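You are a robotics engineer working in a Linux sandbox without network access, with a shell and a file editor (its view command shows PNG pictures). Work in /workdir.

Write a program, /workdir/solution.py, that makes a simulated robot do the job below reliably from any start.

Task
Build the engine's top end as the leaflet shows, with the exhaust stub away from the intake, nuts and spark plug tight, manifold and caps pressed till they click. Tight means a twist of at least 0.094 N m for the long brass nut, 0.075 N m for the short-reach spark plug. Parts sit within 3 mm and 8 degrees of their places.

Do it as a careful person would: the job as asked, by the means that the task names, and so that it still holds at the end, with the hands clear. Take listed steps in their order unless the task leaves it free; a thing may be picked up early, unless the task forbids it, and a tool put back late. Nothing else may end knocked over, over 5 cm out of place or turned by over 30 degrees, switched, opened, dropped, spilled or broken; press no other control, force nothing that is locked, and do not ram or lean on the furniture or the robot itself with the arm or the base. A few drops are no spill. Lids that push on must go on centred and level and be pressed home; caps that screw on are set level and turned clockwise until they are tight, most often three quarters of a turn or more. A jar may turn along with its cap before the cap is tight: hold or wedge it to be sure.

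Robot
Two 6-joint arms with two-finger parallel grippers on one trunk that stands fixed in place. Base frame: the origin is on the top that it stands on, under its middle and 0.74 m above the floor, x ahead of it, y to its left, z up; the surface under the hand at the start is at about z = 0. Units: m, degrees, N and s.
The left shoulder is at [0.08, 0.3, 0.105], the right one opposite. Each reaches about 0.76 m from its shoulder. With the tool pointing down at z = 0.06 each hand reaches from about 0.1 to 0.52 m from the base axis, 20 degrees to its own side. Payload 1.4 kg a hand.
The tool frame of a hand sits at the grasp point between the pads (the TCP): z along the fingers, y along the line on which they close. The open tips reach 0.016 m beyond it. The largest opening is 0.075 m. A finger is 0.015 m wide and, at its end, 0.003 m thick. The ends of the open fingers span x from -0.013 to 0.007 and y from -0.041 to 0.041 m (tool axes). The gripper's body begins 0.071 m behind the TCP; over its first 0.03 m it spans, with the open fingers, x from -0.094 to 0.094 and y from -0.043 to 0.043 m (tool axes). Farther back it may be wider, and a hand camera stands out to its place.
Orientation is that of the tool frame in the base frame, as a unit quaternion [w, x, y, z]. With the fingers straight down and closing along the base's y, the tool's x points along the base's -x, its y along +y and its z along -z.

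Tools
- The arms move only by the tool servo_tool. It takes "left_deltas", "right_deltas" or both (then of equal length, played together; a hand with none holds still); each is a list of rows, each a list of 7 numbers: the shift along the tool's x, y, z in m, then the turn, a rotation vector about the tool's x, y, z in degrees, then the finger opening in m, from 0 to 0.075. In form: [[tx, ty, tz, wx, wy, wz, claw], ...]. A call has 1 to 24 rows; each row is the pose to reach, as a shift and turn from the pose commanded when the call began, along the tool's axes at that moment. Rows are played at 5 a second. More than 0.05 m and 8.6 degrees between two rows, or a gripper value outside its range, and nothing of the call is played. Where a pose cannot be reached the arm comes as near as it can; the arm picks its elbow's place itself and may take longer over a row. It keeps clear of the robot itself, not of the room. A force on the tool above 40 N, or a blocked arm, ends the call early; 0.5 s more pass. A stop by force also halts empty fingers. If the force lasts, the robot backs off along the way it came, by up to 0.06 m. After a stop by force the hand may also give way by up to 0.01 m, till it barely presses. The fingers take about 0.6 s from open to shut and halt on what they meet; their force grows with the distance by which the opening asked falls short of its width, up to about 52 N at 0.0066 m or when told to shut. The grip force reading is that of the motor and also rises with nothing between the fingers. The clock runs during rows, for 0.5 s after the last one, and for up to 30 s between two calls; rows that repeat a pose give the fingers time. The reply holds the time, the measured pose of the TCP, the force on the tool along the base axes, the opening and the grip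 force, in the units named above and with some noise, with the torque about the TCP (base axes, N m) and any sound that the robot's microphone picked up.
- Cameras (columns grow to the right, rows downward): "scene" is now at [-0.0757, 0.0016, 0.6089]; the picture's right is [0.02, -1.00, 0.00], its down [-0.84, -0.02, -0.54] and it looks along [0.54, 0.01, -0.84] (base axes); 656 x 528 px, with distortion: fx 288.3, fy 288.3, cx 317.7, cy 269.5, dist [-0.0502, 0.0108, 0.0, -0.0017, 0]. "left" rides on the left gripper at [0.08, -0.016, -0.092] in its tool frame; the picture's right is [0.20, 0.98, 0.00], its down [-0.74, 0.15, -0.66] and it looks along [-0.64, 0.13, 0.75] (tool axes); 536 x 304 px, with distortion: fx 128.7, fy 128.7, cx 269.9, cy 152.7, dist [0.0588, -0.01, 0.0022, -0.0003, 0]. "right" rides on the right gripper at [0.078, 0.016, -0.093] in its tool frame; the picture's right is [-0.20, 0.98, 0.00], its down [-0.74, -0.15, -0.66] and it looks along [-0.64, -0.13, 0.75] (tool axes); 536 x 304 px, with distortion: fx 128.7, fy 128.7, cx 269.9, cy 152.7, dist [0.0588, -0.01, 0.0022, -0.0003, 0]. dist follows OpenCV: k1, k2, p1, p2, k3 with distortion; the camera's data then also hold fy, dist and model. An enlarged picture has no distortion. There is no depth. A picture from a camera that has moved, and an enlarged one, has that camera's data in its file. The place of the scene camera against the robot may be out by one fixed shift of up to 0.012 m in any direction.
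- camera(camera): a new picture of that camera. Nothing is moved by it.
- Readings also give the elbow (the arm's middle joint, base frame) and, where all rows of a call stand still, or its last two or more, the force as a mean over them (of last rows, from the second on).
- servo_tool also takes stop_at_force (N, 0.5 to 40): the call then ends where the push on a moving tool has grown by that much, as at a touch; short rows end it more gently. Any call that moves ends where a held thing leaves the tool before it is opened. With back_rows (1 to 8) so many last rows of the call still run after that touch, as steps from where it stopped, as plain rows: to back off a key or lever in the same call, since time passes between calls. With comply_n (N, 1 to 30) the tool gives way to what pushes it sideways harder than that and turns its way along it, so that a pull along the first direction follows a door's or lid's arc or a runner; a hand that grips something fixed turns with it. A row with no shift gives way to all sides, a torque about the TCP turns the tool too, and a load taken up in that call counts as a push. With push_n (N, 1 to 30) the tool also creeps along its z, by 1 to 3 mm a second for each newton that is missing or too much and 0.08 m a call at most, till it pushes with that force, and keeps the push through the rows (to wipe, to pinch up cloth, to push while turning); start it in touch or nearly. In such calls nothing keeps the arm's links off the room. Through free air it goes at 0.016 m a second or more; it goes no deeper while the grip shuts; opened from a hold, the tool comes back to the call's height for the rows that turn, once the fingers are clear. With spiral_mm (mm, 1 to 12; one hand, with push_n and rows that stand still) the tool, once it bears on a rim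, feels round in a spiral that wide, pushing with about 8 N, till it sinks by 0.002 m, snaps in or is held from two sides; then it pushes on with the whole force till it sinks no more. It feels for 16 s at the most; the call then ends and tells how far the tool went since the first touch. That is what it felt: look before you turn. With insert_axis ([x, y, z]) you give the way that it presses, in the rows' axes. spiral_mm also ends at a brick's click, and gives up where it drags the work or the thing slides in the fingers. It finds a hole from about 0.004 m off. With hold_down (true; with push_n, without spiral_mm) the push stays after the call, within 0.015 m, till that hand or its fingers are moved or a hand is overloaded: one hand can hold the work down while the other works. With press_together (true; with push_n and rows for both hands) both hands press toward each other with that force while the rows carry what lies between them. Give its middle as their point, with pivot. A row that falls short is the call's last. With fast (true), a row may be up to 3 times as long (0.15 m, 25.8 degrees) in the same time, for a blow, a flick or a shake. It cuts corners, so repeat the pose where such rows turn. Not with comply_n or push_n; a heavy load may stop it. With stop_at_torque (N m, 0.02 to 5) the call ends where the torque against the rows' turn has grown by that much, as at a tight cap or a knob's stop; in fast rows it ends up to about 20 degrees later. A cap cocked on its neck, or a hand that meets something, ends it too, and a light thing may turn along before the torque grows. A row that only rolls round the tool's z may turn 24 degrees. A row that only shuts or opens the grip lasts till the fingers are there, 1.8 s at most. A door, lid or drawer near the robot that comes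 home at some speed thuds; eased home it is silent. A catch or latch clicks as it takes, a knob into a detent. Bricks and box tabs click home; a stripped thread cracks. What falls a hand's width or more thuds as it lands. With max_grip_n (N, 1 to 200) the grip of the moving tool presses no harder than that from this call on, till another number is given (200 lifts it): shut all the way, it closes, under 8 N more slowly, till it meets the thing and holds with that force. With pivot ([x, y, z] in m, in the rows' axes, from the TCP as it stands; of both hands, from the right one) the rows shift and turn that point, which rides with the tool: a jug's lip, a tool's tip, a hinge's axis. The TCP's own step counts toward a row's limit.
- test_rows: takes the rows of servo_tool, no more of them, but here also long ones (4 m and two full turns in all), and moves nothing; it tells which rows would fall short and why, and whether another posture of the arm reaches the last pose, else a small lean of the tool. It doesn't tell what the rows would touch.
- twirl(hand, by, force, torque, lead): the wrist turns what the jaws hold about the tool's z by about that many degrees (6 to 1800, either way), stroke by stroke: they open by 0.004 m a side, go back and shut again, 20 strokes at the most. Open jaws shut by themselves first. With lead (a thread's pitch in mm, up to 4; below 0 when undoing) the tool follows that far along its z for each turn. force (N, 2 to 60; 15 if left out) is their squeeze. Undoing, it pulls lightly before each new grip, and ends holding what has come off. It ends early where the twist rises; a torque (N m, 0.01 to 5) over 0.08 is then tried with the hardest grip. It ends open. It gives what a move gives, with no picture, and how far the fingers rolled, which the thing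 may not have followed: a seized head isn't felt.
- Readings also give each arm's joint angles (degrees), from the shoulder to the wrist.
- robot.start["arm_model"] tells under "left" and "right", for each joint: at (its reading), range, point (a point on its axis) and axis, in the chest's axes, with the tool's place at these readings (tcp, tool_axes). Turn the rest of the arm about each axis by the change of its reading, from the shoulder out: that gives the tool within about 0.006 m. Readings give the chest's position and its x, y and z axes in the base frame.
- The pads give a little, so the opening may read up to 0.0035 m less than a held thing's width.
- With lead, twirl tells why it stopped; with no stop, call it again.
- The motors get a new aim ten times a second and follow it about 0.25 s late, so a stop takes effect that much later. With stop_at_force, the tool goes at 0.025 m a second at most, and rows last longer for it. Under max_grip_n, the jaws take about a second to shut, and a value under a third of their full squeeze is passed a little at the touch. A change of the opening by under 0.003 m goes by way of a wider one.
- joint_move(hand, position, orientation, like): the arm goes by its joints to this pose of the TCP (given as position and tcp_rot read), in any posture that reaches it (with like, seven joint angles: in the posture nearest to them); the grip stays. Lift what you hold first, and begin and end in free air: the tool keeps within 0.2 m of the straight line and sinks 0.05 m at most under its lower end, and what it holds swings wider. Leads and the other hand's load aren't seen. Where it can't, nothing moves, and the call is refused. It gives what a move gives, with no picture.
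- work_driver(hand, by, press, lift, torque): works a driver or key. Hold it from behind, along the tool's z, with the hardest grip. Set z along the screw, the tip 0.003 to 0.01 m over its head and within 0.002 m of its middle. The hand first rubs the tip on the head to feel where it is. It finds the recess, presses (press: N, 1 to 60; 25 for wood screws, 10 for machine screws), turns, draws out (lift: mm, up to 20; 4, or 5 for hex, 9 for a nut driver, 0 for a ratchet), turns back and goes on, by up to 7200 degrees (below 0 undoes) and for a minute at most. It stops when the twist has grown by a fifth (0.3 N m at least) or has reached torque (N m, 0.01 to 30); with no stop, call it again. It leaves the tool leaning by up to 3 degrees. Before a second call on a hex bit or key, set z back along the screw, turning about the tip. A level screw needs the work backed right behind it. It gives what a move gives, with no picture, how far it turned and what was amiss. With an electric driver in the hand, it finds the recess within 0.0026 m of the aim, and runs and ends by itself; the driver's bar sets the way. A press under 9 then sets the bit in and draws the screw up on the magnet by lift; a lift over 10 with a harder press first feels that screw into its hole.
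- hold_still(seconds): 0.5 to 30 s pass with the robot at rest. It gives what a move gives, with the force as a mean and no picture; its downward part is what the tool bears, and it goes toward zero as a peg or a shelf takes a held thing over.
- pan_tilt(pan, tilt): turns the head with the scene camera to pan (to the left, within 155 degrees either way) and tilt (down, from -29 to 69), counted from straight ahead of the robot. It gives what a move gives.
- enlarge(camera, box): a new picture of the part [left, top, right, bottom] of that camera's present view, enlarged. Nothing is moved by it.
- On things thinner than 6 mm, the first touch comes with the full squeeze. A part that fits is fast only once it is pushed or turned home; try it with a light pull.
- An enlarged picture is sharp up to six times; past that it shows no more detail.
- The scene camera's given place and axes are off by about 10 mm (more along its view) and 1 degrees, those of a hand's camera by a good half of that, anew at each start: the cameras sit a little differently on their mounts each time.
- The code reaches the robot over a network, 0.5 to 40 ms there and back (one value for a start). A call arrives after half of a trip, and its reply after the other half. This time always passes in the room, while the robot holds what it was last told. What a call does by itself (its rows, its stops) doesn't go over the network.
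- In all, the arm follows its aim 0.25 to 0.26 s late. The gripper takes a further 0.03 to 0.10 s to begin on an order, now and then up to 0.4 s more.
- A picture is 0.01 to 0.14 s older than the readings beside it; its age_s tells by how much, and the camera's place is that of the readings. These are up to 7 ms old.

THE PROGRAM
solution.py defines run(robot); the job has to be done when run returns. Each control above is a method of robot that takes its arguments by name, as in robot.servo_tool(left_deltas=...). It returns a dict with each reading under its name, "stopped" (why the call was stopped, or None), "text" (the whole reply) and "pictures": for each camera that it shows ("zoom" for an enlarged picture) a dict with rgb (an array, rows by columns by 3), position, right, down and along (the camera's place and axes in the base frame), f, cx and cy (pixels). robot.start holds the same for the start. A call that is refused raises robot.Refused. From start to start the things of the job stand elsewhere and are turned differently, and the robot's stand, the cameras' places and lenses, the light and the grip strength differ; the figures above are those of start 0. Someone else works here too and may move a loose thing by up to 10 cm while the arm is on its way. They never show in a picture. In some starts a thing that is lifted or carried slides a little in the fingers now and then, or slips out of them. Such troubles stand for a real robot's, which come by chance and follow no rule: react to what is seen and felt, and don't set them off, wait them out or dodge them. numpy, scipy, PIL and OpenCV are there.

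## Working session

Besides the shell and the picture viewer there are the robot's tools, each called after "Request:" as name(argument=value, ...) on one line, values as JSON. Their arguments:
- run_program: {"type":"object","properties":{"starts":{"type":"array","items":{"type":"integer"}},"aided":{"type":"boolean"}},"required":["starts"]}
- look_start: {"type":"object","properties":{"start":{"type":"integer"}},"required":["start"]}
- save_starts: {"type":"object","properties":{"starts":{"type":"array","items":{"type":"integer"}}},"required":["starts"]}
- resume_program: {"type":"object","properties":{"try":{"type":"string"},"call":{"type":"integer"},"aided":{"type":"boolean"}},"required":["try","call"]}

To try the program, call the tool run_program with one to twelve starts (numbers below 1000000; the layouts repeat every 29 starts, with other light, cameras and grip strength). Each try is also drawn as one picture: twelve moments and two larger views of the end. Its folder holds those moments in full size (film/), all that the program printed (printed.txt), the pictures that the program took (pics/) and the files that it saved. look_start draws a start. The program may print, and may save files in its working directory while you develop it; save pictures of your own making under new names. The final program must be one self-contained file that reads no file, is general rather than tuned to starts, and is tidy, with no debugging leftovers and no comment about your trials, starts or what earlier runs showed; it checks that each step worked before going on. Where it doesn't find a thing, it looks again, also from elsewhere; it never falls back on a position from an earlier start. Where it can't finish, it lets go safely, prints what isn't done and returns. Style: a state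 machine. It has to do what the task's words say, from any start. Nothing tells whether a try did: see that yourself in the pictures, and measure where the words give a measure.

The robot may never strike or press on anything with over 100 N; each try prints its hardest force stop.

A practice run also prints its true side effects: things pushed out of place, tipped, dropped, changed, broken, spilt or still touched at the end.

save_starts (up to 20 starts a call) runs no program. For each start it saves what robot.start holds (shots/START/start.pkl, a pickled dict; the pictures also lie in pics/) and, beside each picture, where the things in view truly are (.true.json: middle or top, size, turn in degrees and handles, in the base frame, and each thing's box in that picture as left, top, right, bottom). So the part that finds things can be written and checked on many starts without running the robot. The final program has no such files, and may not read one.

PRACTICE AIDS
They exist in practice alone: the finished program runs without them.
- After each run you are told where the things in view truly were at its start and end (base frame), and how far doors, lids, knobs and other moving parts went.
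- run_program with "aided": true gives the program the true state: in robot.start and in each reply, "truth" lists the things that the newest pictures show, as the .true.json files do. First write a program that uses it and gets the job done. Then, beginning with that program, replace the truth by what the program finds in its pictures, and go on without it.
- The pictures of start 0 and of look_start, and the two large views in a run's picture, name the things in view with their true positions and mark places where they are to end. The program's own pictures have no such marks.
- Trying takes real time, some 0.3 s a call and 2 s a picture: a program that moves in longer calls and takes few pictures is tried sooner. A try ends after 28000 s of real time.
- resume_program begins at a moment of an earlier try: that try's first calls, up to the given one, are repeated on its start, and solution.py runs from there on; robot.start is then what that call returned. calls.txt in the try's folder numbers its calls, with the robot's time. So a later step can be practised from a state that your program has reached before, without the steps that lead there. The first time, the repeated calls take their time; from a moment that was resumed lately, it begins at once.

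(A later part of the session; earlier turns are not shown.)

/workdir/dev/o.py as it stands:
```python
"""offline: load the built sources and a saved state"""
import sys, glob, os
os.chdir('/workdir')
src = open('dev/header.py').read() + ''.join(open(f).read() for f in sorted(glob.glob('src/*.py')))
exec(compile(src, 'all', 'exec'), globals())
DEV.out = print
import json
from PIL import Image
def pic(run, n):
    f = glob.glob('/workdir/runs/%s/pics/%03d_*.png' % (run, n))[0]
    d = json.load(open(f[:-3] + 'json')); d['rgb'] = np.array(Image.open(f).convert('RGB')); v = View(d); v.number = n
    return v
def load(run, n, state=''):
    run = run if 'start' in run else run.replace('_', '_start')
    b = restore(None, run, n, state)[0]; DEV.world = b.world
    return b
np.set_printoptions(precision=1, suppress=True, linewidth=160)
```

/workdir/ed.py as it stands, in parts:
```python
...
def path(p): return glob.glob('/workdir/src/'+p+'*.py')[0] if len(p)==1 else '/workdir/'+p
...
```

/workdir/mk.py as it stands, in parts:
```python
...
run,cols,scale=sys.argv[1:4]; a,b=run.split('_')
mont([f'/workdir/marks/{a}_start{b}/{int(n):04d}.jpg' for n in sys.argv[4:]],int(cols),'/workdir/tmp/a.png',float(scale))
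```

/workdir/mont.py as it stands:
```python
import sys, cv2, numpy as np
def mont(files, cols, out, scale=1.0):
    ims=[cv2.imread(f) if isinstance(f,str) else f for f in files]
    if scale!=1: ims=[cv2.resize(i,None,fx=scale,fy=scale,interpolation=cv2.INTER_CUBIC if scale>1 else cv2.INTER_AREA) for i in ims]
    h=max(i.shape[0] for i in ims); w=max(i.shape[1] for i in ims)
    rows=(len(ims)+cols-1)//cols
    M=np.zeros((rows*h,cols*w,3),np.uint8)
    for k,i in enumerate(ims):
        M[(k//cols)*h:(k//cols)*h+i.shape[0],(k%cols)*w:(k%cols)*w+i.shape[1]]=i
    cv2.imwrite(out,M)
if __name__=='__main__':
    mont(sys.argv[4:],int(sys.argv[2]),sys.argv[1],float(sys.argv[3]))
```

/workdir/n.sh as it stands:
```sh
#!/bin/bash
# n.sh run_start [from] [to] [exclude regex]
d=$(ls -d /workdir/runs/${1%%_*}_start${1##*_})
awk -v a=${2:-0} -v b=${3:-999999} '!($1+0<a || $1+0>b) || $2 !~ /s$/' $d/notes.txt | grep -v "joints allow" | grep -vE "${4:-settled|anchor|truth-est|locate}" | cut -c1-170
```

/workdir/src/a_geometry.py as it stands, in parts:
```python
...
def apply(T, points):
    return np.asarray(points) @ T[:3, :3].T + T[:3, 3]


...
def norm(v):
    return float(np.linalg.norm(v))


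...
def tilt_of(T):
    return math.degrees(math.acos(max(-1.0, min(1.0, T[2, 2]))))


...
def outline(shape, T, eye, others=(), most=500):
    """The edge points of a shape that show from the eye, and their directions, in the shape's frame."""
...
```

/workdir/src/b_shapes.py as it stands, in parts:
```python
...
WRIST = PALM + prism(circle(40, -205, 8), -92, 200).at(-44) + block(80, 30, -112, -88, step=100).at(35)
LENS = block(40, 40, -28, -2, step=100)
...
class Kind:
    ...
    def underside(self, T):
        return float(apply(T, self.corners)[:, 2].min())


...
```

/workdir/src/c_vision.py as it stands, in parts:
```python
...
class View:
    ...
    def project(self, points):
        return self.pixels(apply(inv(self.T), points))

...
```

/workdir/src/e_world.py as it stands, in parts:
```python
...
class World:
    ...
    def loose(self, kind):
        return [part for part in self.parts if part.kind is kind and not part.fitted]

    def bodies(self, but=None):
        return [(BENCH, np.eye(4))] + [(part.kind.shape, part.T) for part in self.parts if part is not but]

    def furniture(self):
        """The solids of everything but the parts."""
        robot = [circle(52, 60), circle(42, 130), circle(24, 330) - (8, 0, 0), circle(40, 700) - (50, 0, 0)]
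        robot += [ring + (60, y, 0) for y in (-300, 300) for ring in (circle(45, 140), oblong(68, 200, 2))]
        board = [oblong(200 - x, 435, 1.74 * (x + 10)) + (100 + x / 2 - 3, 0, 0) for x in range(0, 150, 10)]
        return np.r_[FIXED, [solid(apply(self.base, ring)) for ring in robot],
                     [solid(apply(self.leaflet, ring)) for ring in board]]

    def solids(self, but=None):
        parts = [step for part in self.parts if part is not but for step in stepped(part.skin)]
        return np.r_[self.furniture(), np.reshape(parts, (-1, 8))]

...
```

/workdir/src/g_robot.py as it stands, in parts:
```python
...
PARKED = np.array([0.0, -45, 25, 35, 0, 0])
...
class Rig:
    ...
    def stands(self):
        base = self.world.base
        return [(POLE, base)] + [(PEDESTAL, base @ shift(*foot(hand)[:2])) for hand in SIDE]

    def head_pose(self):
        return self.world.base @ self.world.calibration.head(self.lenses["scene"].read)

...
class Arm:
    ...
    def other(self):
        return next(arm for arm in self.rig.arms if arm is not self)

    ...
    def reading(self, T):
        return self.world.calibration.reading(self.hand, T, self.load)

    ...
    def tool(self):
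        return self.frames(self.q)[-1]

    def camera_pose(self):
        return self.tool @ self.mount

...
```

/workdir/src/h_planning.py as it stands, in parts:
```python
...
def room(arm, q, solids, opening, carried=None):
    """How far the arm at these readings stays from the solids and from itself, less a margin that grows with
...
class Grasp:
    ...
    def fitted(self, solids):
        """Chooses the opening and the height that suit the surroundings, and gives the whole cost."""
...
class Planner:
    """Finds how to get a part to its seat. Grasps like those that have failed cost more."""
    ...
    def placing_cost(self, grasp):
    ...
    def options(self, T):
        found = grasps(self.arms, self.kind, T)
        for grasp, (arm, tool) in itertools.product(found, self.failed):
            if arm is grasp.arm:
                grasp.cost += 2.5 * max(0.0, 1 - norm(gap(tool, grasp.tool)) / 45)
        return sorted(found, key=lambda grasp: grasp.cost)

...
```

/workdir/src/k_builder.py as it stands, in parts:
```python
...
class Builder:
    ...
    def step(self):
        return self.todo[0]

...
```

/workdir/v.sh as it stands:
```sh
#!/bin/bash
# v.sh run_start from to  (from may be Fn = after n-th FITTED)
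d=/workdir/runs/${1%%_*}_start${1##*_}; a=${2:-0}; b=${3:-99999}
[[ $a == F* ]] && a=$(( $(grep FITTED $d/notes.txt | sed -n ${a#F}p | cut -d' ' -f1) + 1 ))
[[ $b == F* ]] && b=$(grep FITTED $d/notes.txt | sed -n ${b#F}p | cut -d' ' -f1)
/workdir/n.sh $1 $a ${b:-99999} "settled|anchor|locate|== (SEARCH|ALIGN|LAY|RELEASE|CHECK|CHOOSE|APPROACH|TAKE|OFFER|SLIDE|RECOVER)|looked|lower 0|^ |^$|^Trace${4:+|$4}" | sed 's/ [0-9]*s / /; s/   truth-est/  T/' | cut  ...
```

```bash
cd /workdir; ./v.sh 013_0 F9 520 "placing" | head -14; echo -----1; ./v.sh 013_1 F4 250 "placing" | head -12; echo ----2; ./v.sh 013_2 F5 999 | head -22; echo ----3;  ./v.sh 013_3 F3 999 "  T|stub" | head -24; echo ----9;  ./v.sh 013_9 F1 999 | head -24
```

```text
425 found spark plug 0.50 [137.2 -81.8 33.9] 86.24 0.46
425 found washer 0.57 [25.7 319.1 10.5] 0.48 0.05
425 SETBACK there is no way to grip the part
425 == SURVEY washer
437 found spark plug 0.51 [137.3 -81.7 33.8] 27.07 0.46
437 found washer 0.57 [25.6 319.2 10.5] -0.21 0.05
437 SETBACK there is no way to grip the part
437 == SURVEY washer
449 found spark plug 0.51 [137.2 -81.7 33.8] 27.13 0.45
449 found washer 0.57 [25.7 319.2 10.5] 0.33 0.05
449 SETBACK there is no way to grip the part
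449 == SURVEY washer
461 found spark plug 0.52 [137.2 -81.7 33.9] 26.81 0.46
461 found washer 0.57 [25.6 319.2 10.5] -0.24 0.05
-----1
211 found head gasket 0.81 [-21.2 277.4 12.0] 82.30 10.24
211 found spark plug 0.51 [-36.8 -226.6 43.0] 64.42 0.18
211 SETBACK there is no way to grip the part
211 == SURVEY head gasket
223 found head gasket 0.81 [-21.4 277.2 12.2] 82.35 10.22
223 found spark plug 0.51 [-36.8 -226.6 43.0] 64.42 0.18
223 SETBACK there is no way to grip the part
223 == SURVEY head gasket
235 found head gasket 0.81 [-24.3 273.6 17.6] 82.19 10.35
235 found spark plug 0.51 [-36.8 -226.6 43.0] 64.42 0.18
235 SETBACK there is no way to grip the part
235 == SURVEY head gasket
----2
217 refind head 0.25 [-2.97 1.25 -0.11] z 7.18 tilt 91.82 [0.04 -0.40 -0.47] 0.71
217   T [168.6 128.1 -35.0] z [0.00 24.0] tilt 0 yaw 7.00
217 SETBACK the part isn't where it was seen
217 == SURVEY head
234 found head 0.47 [-287.6 267.7 39.0] 134.21 94.57
240 found head 0.47 [-287.6 267.7 39.0] 134.21 94.57
244 found head 0.47 [-287.6 267.7 39.0] 134.21 94.57
244 SETBACK no clear way
244 SETBACK there is no way to grip the part
244 == SURVEY head
244 SETBACK no clear way
244 == SURVEY head
244 SETBACK no clear way
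244 == SURVEY head
244 SETBACK no clear way
244 == SURVEY head
244 SETBACK no clear way
244 == SURVEY head
244 SETBACK no clear way
244 == SURVEY head
244 SETBACK no clear way
244 == SURVEY head
----3
162 found cylinder 0.48 [197.8 -97.0 28.1] 58.58 179.87
162 found head 0.53 [-40.3 -110.0 47.2] -89.93 88.53
162 found spark plug 0.48 [102.8 -186.7 33.9] 80.78 0.34
162 found nut 0.39 [333.0 -206.0 9.01] 56.17 0.15
167 found cylinder 0.67 [-244.7 257.5 41.0] 1.15 88.48
167 found head 0.86 [-362.2 250.5 39.0] 134.66 93.91
167 found spark plug 0.48 [102.8 -186.7 33.9] 80.78 0.34
167 found nut 0.39 [333.0 -206.0 9.01] 56.17 0.15
167 SETBACK there is no way to grip the part
167 == SURVEY cylinder
181 found cylinder 0.49 [198.0 -97.1 28.0] 52.53 179.86
181 found spark plug 0.48 [102.8 -186.7 33.9] 80.78 0.34
181 found nut 0.39 [333.0 -206.0 9.01] 56.17 0.15
186 found cylinder 0.58 [-244.8 245.8 40.9] 179.87 88.72
186 found spark plug 0.48 [102.8 -186.7 33.9] 80.78 0.34
186 found nut 0.39 [333.0 -206.0 9.01] 56.17 0.15
186 SETBACK there is no way to grip the part
186 == SURVEY cylinder
200 found spark plug 0.49 [103.0 -186.7 33.9] 80.64 0.38
200 found nut 0.39 [34.3 -360.5 18.0] 26.37 0.11
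205 found cylinder 0.48 [-188.6 280.0 39.4] 179.91 91.28
205 found spark plug 0.49 [103.0 -186.7 33.9] 80.64 0.38
205 found nut 0.39 [34.3 -360.5 18.0] 26.37 0.11
214 found cylinder 0.82 [363.9 -629.9 39.0] 60.63 89.35
----9
119 refind dowel 0.32 [-2.13 -9.49 -7.55] z 9.06 tilt 90.25 [-0.21 -0.07 -0.01] 0.86
119   T [84.4 -325.3 75.3] z [79.0 98.0] tilt 0 yaw -46.00
119 SETBACK the part isn't where it was seen
119 == SURVEY dowel
153 found dowel 0.51 [267.2 -552.7 4.83] 74.72 85.08
157 found dowel 0.53 [-118.0 109.0 4.82] 160.35 89.66
161 found dowel 0.53 [-118.0 109.0 4.82] 160.35 89.66
165 found dowel 0.53 [-118.0 109.0 4.82] 160.35 89.66
168 found dowel 0.53 [-118.0 109.0 4.82] 160.35 89.66
171 found dowel 0.55 [-415.5 -9.51 4.77] 57.61 89.83
176 found dowel 0.55 [-415.5 -9.51 4.77] 57.61 89.83
179 found dowel 0.55 [-415.5 -9.51 4.77] 57.61 89.83
182 found dowel 0.55 [-415.5 -9.51 4.77] 57.61 89.83
185 found dowel 0.55 [-415.5 -9.51 4.77] 57.61 89.83
185 SETBACK there is no way to grip the part
185 == SURVEY dowel
198 found dowel 0.51 [-18.0 -113.0 13.0] 82.83 88.84
202 found dowel 0.51 [-18.0 -113.0 13.0] 82.83 88.84
208 found dowel 0.51 [-18.0 -113.0 13.0] 82.83 88.84
214 found dowel 0.51 [-18.0 -113.0 13.0] 82.83 88.84
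218 found dowel 0.51 [-18.0 -113.0 13.0] 82.83 88.84
222 found dowel 0.56 [-115.6 111.6 4.68] 159.99 90.08
225 found dowel 0.56 [-115.6 111.6 4.68] 159.99 90.08
229 found dowel 0.77 [106.8 -227.8 4.85] 23.17 93.35
```

```bash
cd /workdir; cat >> dev/o.py <<'EOF'
def looks(run):
    """yields (state, n, builder after, views) for every survey or search step"""
    run = run if 'start' in run else run.replace('_', '_start')
    fs = sorted(glob.glob('marks/%s/*.pkl' % run), key=lambda f: (int(os.path.basename(f)[:4]), os.path.getmtime(f)))
    st = [(int(os.path.basename(f)[:4]), os.path.basename(f)[5:-4]) for f in fs]
    calls = {int(l.split()[0]): l.split()[-1] for l in open('runs/%s/calls.txt' % run)}
    pics = sorted(int(os.path.basename(f).split('_')[0]) for f in glob.glob('runs/%s/pics/*zoom.png' % run))
    num = dict(zip([n for n in calls if calls[n] == 'enlarge'], pics))
    for (n, s), (m, t) in zip(st, st[1:]):
        ns = [k for k in range(n + 1, m + 1) if k in num]
        if s in ('SURVEY', 'SEARCH') and ns:
            b = load(run, m, t); vs = [pic(run, num[k]) for k in ns]
            if s == 'SURVEY':
                vs = [v for v in vs if v.width > 600]
                for v in vs: v.T = b.rig.head_pose(); v.near = b.rig.stands() + [x for a in b.rig.arms for x in a.bodies()]
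            else:
                a = min(b.rig.arms, key=lambda a: norm((b.world.base @ vs[0].read - a.camera_pose())[:3, 3]))
                for v in vs: v.T = a.camera_pose(); v.wood = b.rig.lenses[a.hand].wood; v.near = b.rig.stands() + a.other.bodies() + [x for x in a.bodies() if x[0] not in (WRIST, LENS)]
            yield s, m, b, vs
def draw(v, items, k=1.0):
    im = cv2.resize(v.rgb[:, :, ::-1], None, fx=k, fy=k)
    for shape, T, c in items:
        for u, w in v.project(apply(T, outline(shape, T, v.eye, most=400)[0])) * k:
            if 0 <= u < im.shape[1] and 0 <= w < im.shape[0]: im[int(w), int(u)] = c
    return im
def tile(ims, cols, f='tmp/a.png'):
    h, w = max(i.shape[0] for i in ims), max(i.shape[1] for i in ims); rows = -(-len(ims) // cols); o = np.zeros((h * rows, w * cols, 3), np.uint8)
    for k, i in enumerate(ims): o[k // cols * h:, k % cols * w:][:i.shape[0], :i.shape[1]] = i
    cv2.imwrite(f, o)
EOF
cat > tmp/t.py <<'EOF'
exec(open('/workdir/dev/o.py').read())
ims=[]
for run,want in (('013_3',(167,214)),('013_2',(234,240)),('013_9',(157,171,229))):
    for s,m,b,vs in looks(run):
        if m in want:
            for v in vs[:2]:
                im=draw(v,[(p.kind.shape,p.T,(0,255,0)) for p in b.world.parts]+[(s,T,(0,255,255)) for s,T in b.rig.stands()],0.62); cv2.putText(im,'%s %d'%(run,m),(3,14),0,0.5,(255,255,255)); ims.append(im)
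tile(ims,4)
EOF
python3 tmp/t.py
```

```text
(no output)
```

View /workdir/tmp/a.png

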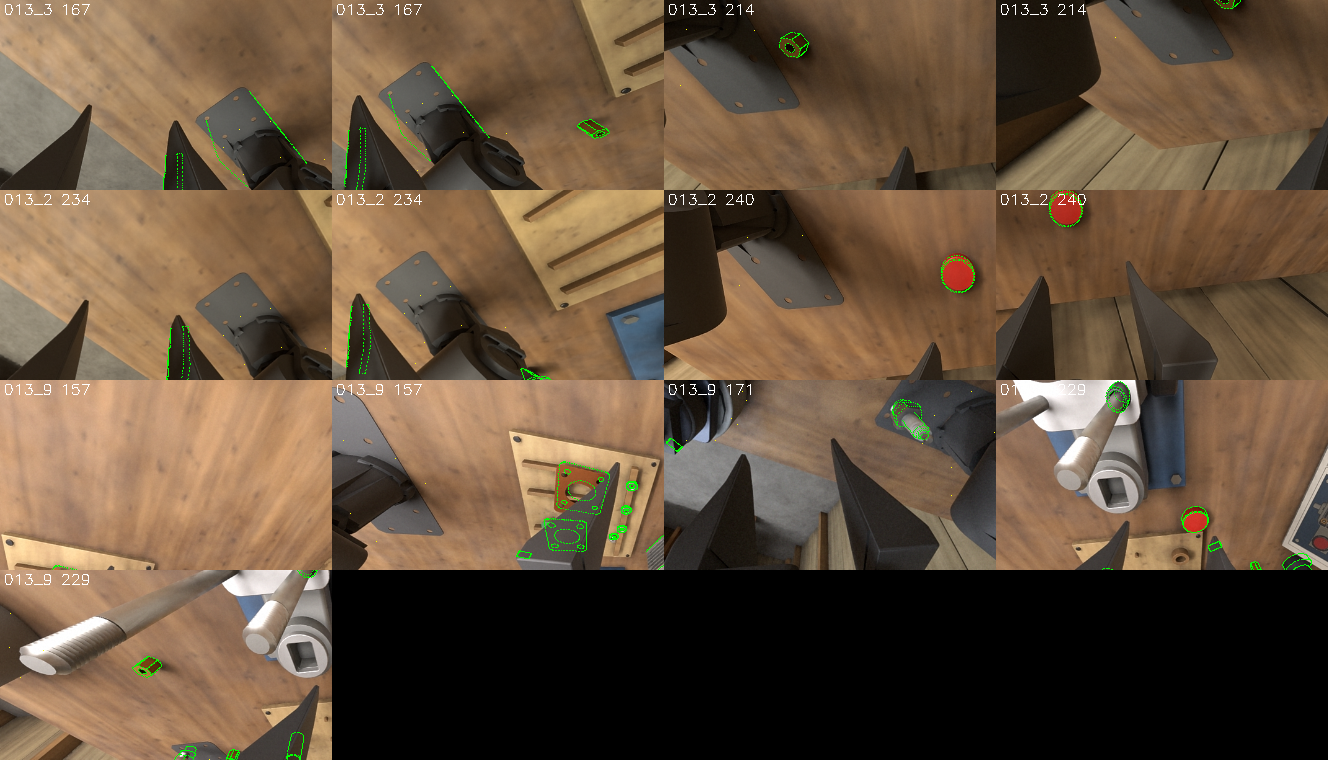

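```bash
cd /workdir; cat > tmp/t.py <<'EOF'
exec(open('/workdir/dev/o.py').read())
def table(run,n,st,top=12):
    b=load(run,n,st); w=b.world
    for part in w.loose(b.step.kind)[:1] if st=='CHOOSE' else [b.part]:
        print(run,part.kind.name,part.middle,tilt_of(part.T),part.T[:3,2],part.kind.underside(part.T))
        P=Planner(w,b.rig.arms,b.step,part,[])
        o=P.options(part.T)
        for g in sorted(o,key=lambda g:min(g.fitted(P.solids),50+g.cost)+min(P.placing_cost(g),20))[:top]:
            print('  ',g.arm.hand,g.azimuth,g.lean,'%.1f %.1f %.1f'%(g.cost,g.fitted(P.solids),P.placing_cost(g)),g.grounded,g.tool[:3,1],g.arm.reading(g.tool))
        print({k[3]:round(v,1) for k,v in sorted(P._placings.items()) if k[0]=='left' and k[2]==0})
table('013_6',226,'TAKE',6); table('013_0',425,'CHOOSE',4); table('013_1',211,'CHOOSE',4)
b=load('013_2',244,'RECOVER')
for a in b.rig.arms: print(a.q,a.tool[:3,3],room(a,a.q,b.world.solids(),a.opening),room(a,a.q,b.world.furniture(),a.opening),room(a,PARKED,b.world.solids(),a.opening))
EOF
python3 tmp/t.py
```

```text
013_6 washer [ 35.  159.8  18.7] 0.08793370568093266 [-0.  0.  1.] 17.16334031118731
   left 300 -25 0.6 0.6 2.4 True [0.9 0.5 0. ] [-31.9   6.   30.   29.6 -10.8  29.5]
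   left 285 -25 0.6 0.6 2.4 False [1.  0.2 0. ] [-30.7   8.   27.3  34.5 -16.4  45.2]
   left 270 -25 0.7 0.7 2.4 False [ 1. -0.  0.] [-29.9  10.7  23.6  41.  -20.6  61.6]
   left 255 -25 0.7 0.7 2.4 False [ 1.  -0.3  0. ] [-29.4  13.9  19.3  48.8 -23.   78.3]
   left 315 -25 0.5 0.7 2.4 True [ 0.7  0.7 -0. ] [-33.3   4.7  31.5  26.9  -4.3  14.1]
   left 240 -25 0.8 0.8 2.4 True [ 0.9 -0.5  0. ] [-29.3  17.5  14.6  56.9 -23.6  95. ]
{-60: np.float64(4.8), -55: np.float64(4.3), -50: np.float64(3.9), -45: np.float64(3.5), -40: np.float64(3.1), -35: np.float64(2.8), -30: np.float64(2.6), -25: np.float64(2.4), -20: inf, -15: inf, -10: inf, -5: inf, 0: inf, 5: inf, 10: inf, 15: inf, 20: inf, 25: np.float64(4.2), 30: np.float64(4.1), 35: np.float64(4.0), 40: np.float64(4.5), 45: np.float64(4.9), 50: np.float64(6.8), 55: inf, 60: inf}
013_0 washer [ 25.7 319.1  10.5] 0.04896427015589922 [-0. -0.  1.] 8.980299544543618
   left 0 -20 0.3 inf 2.2 False [-0.  1.  0.] [ 5.6 -2.6 40.6 32.3 -2.1  5. ]
   left 15 -20 0.3 inf 2.2 False [-0.3  1.   0. ] [ 4.7 -2.5 40.5 32.6  3.3 -9.9]
   left 345 -20 0.3 inf 2.2 False [0.3 1.  0. ] [ 6.4 -2.1 40.1 33.5 -7.3 20. ]
   left 30 -20 0.4 inf 2.2 False [-0.5  0.9 -0. ] [  3.9  -1.8  39.7  34.4   8.5 -25. ]
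{-60: np.float64(4.8), -55: np.float64(4.3), -50: np.float64(3.9), -45: np.float64(3.5), -40: np.float64(3.1), -35: np.float64(2.8), -30: np.float64(2.6), -25: np.float64(2.3), -20: np.float64(2.2), -15: inf, -10: inf, -5: inf, 0: inf, 5: inf, 10: inf, 15: np.float64(3.5), 20: np.float64(3.1), 25: np.float64(3.1), 30: np.float64(3.3), 35: np.float64(3.7), 40: np.float64(4.0), 45: np.float64(4.4), 50: np.float64(4.9), 55: np.float64(5.4), 60: np.float64(6.8)}
013_1 head gasket [-21.2 277.4  12. ] 10.241395044292698 [ 0.1 -0.1  1. ] 4.346495708034733
   left 0 20 0.8 inf 0.9 False [-1.   0.1  0.2] [ 36.8  14.6  27.8  68.4  -5.7 -46.7]
   left 0 -20 1.1 inf 0.6 False [-1.   0.1  0.2] [ 12.7  -5.5  44.   55.4  25.1 -68.1]
   left 0 25 0.9 inf 0.9 False [-1.   0.1  0.2] [ 38.9  18.2  25.6  70.9  -8.6 -44.3]
   left 0 -25 1.4 inf 0.6 False [-1.   0.1  0.2] [  8.9  -6.3  45.5  54.8  29.7 -71.5]
{-55: np.float64(2.9), -50: np.float64(2.4), -45: np.float64(1.9), -40: np.float64(1.5), -35: np.float64(1.2), -30: np.float64(0.9), -25: np.float64(0.6), -20: np.float64(0.6), -15: np.float64(1.7), -10: inf, -5: inf, 0: inf, 5: inf, 10: inf, 15: np.float64(1.6), 20: np.float64(0.9), 25: np.float64(0.9), 30: np.float64(1.1), 35: np.float64(1.4), 40: np.float64(1.8), 45: np.float64(2.1), 50: np.float64(2.6), 55: np.float64(3.1)}
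[ -0.4 -45.   25.5  35.4   0.2  -0.5] [ 47.5 194.6 338.1] 20.64 20.64 20.64
[-135.2  -19.8   29.4   72.3    1.2   50.2] [-310.2 -560.4  126.4] 18.91534423828125 18.91534423828125 20.64
```

```bash
cd /workdir; ls marks/013_start12 | grep jpg | sed -n '/026[0-4]\|04[234]/p' | tr '\n' ' '; cat mk.py; python3 - <<'EOF'
import cv2,numpy as np
ims=[]
for r,n,box in (('013_start12',262,(380,0,700,608)),('013_start12',263,(300,0,780,608)),('013_start6',519,(300,0,780,608))):
    im=cv2.imread('marks/%s/%04d.jpg'%(r,n)); ims.append(im[box[1]:box[3],box[0]:box[2]])
cv2.imwrite('tmp/a.png',np.hstack(ims))
EOF
```

```text
0044.jpg 0261.jpg 0262.jpg 0263.jpg 0426.jpg 0427.jpg 0430.jpg 0431.jpg 0432.jpg 0434.jpg 0441.jpg 0442.jpg 0443.jpg 0444.jpg import sys,glob
from mont import mont
run,cols,scale=sys.argv[1:4]; a,b=run.split('_')
mont([f'/workdir/marks/{a}_start{b}/{int(n):04d}.jpg' for n in sys.argv[4:]],int(cols),'/workdir/tmp/a.png',float(scale))
```

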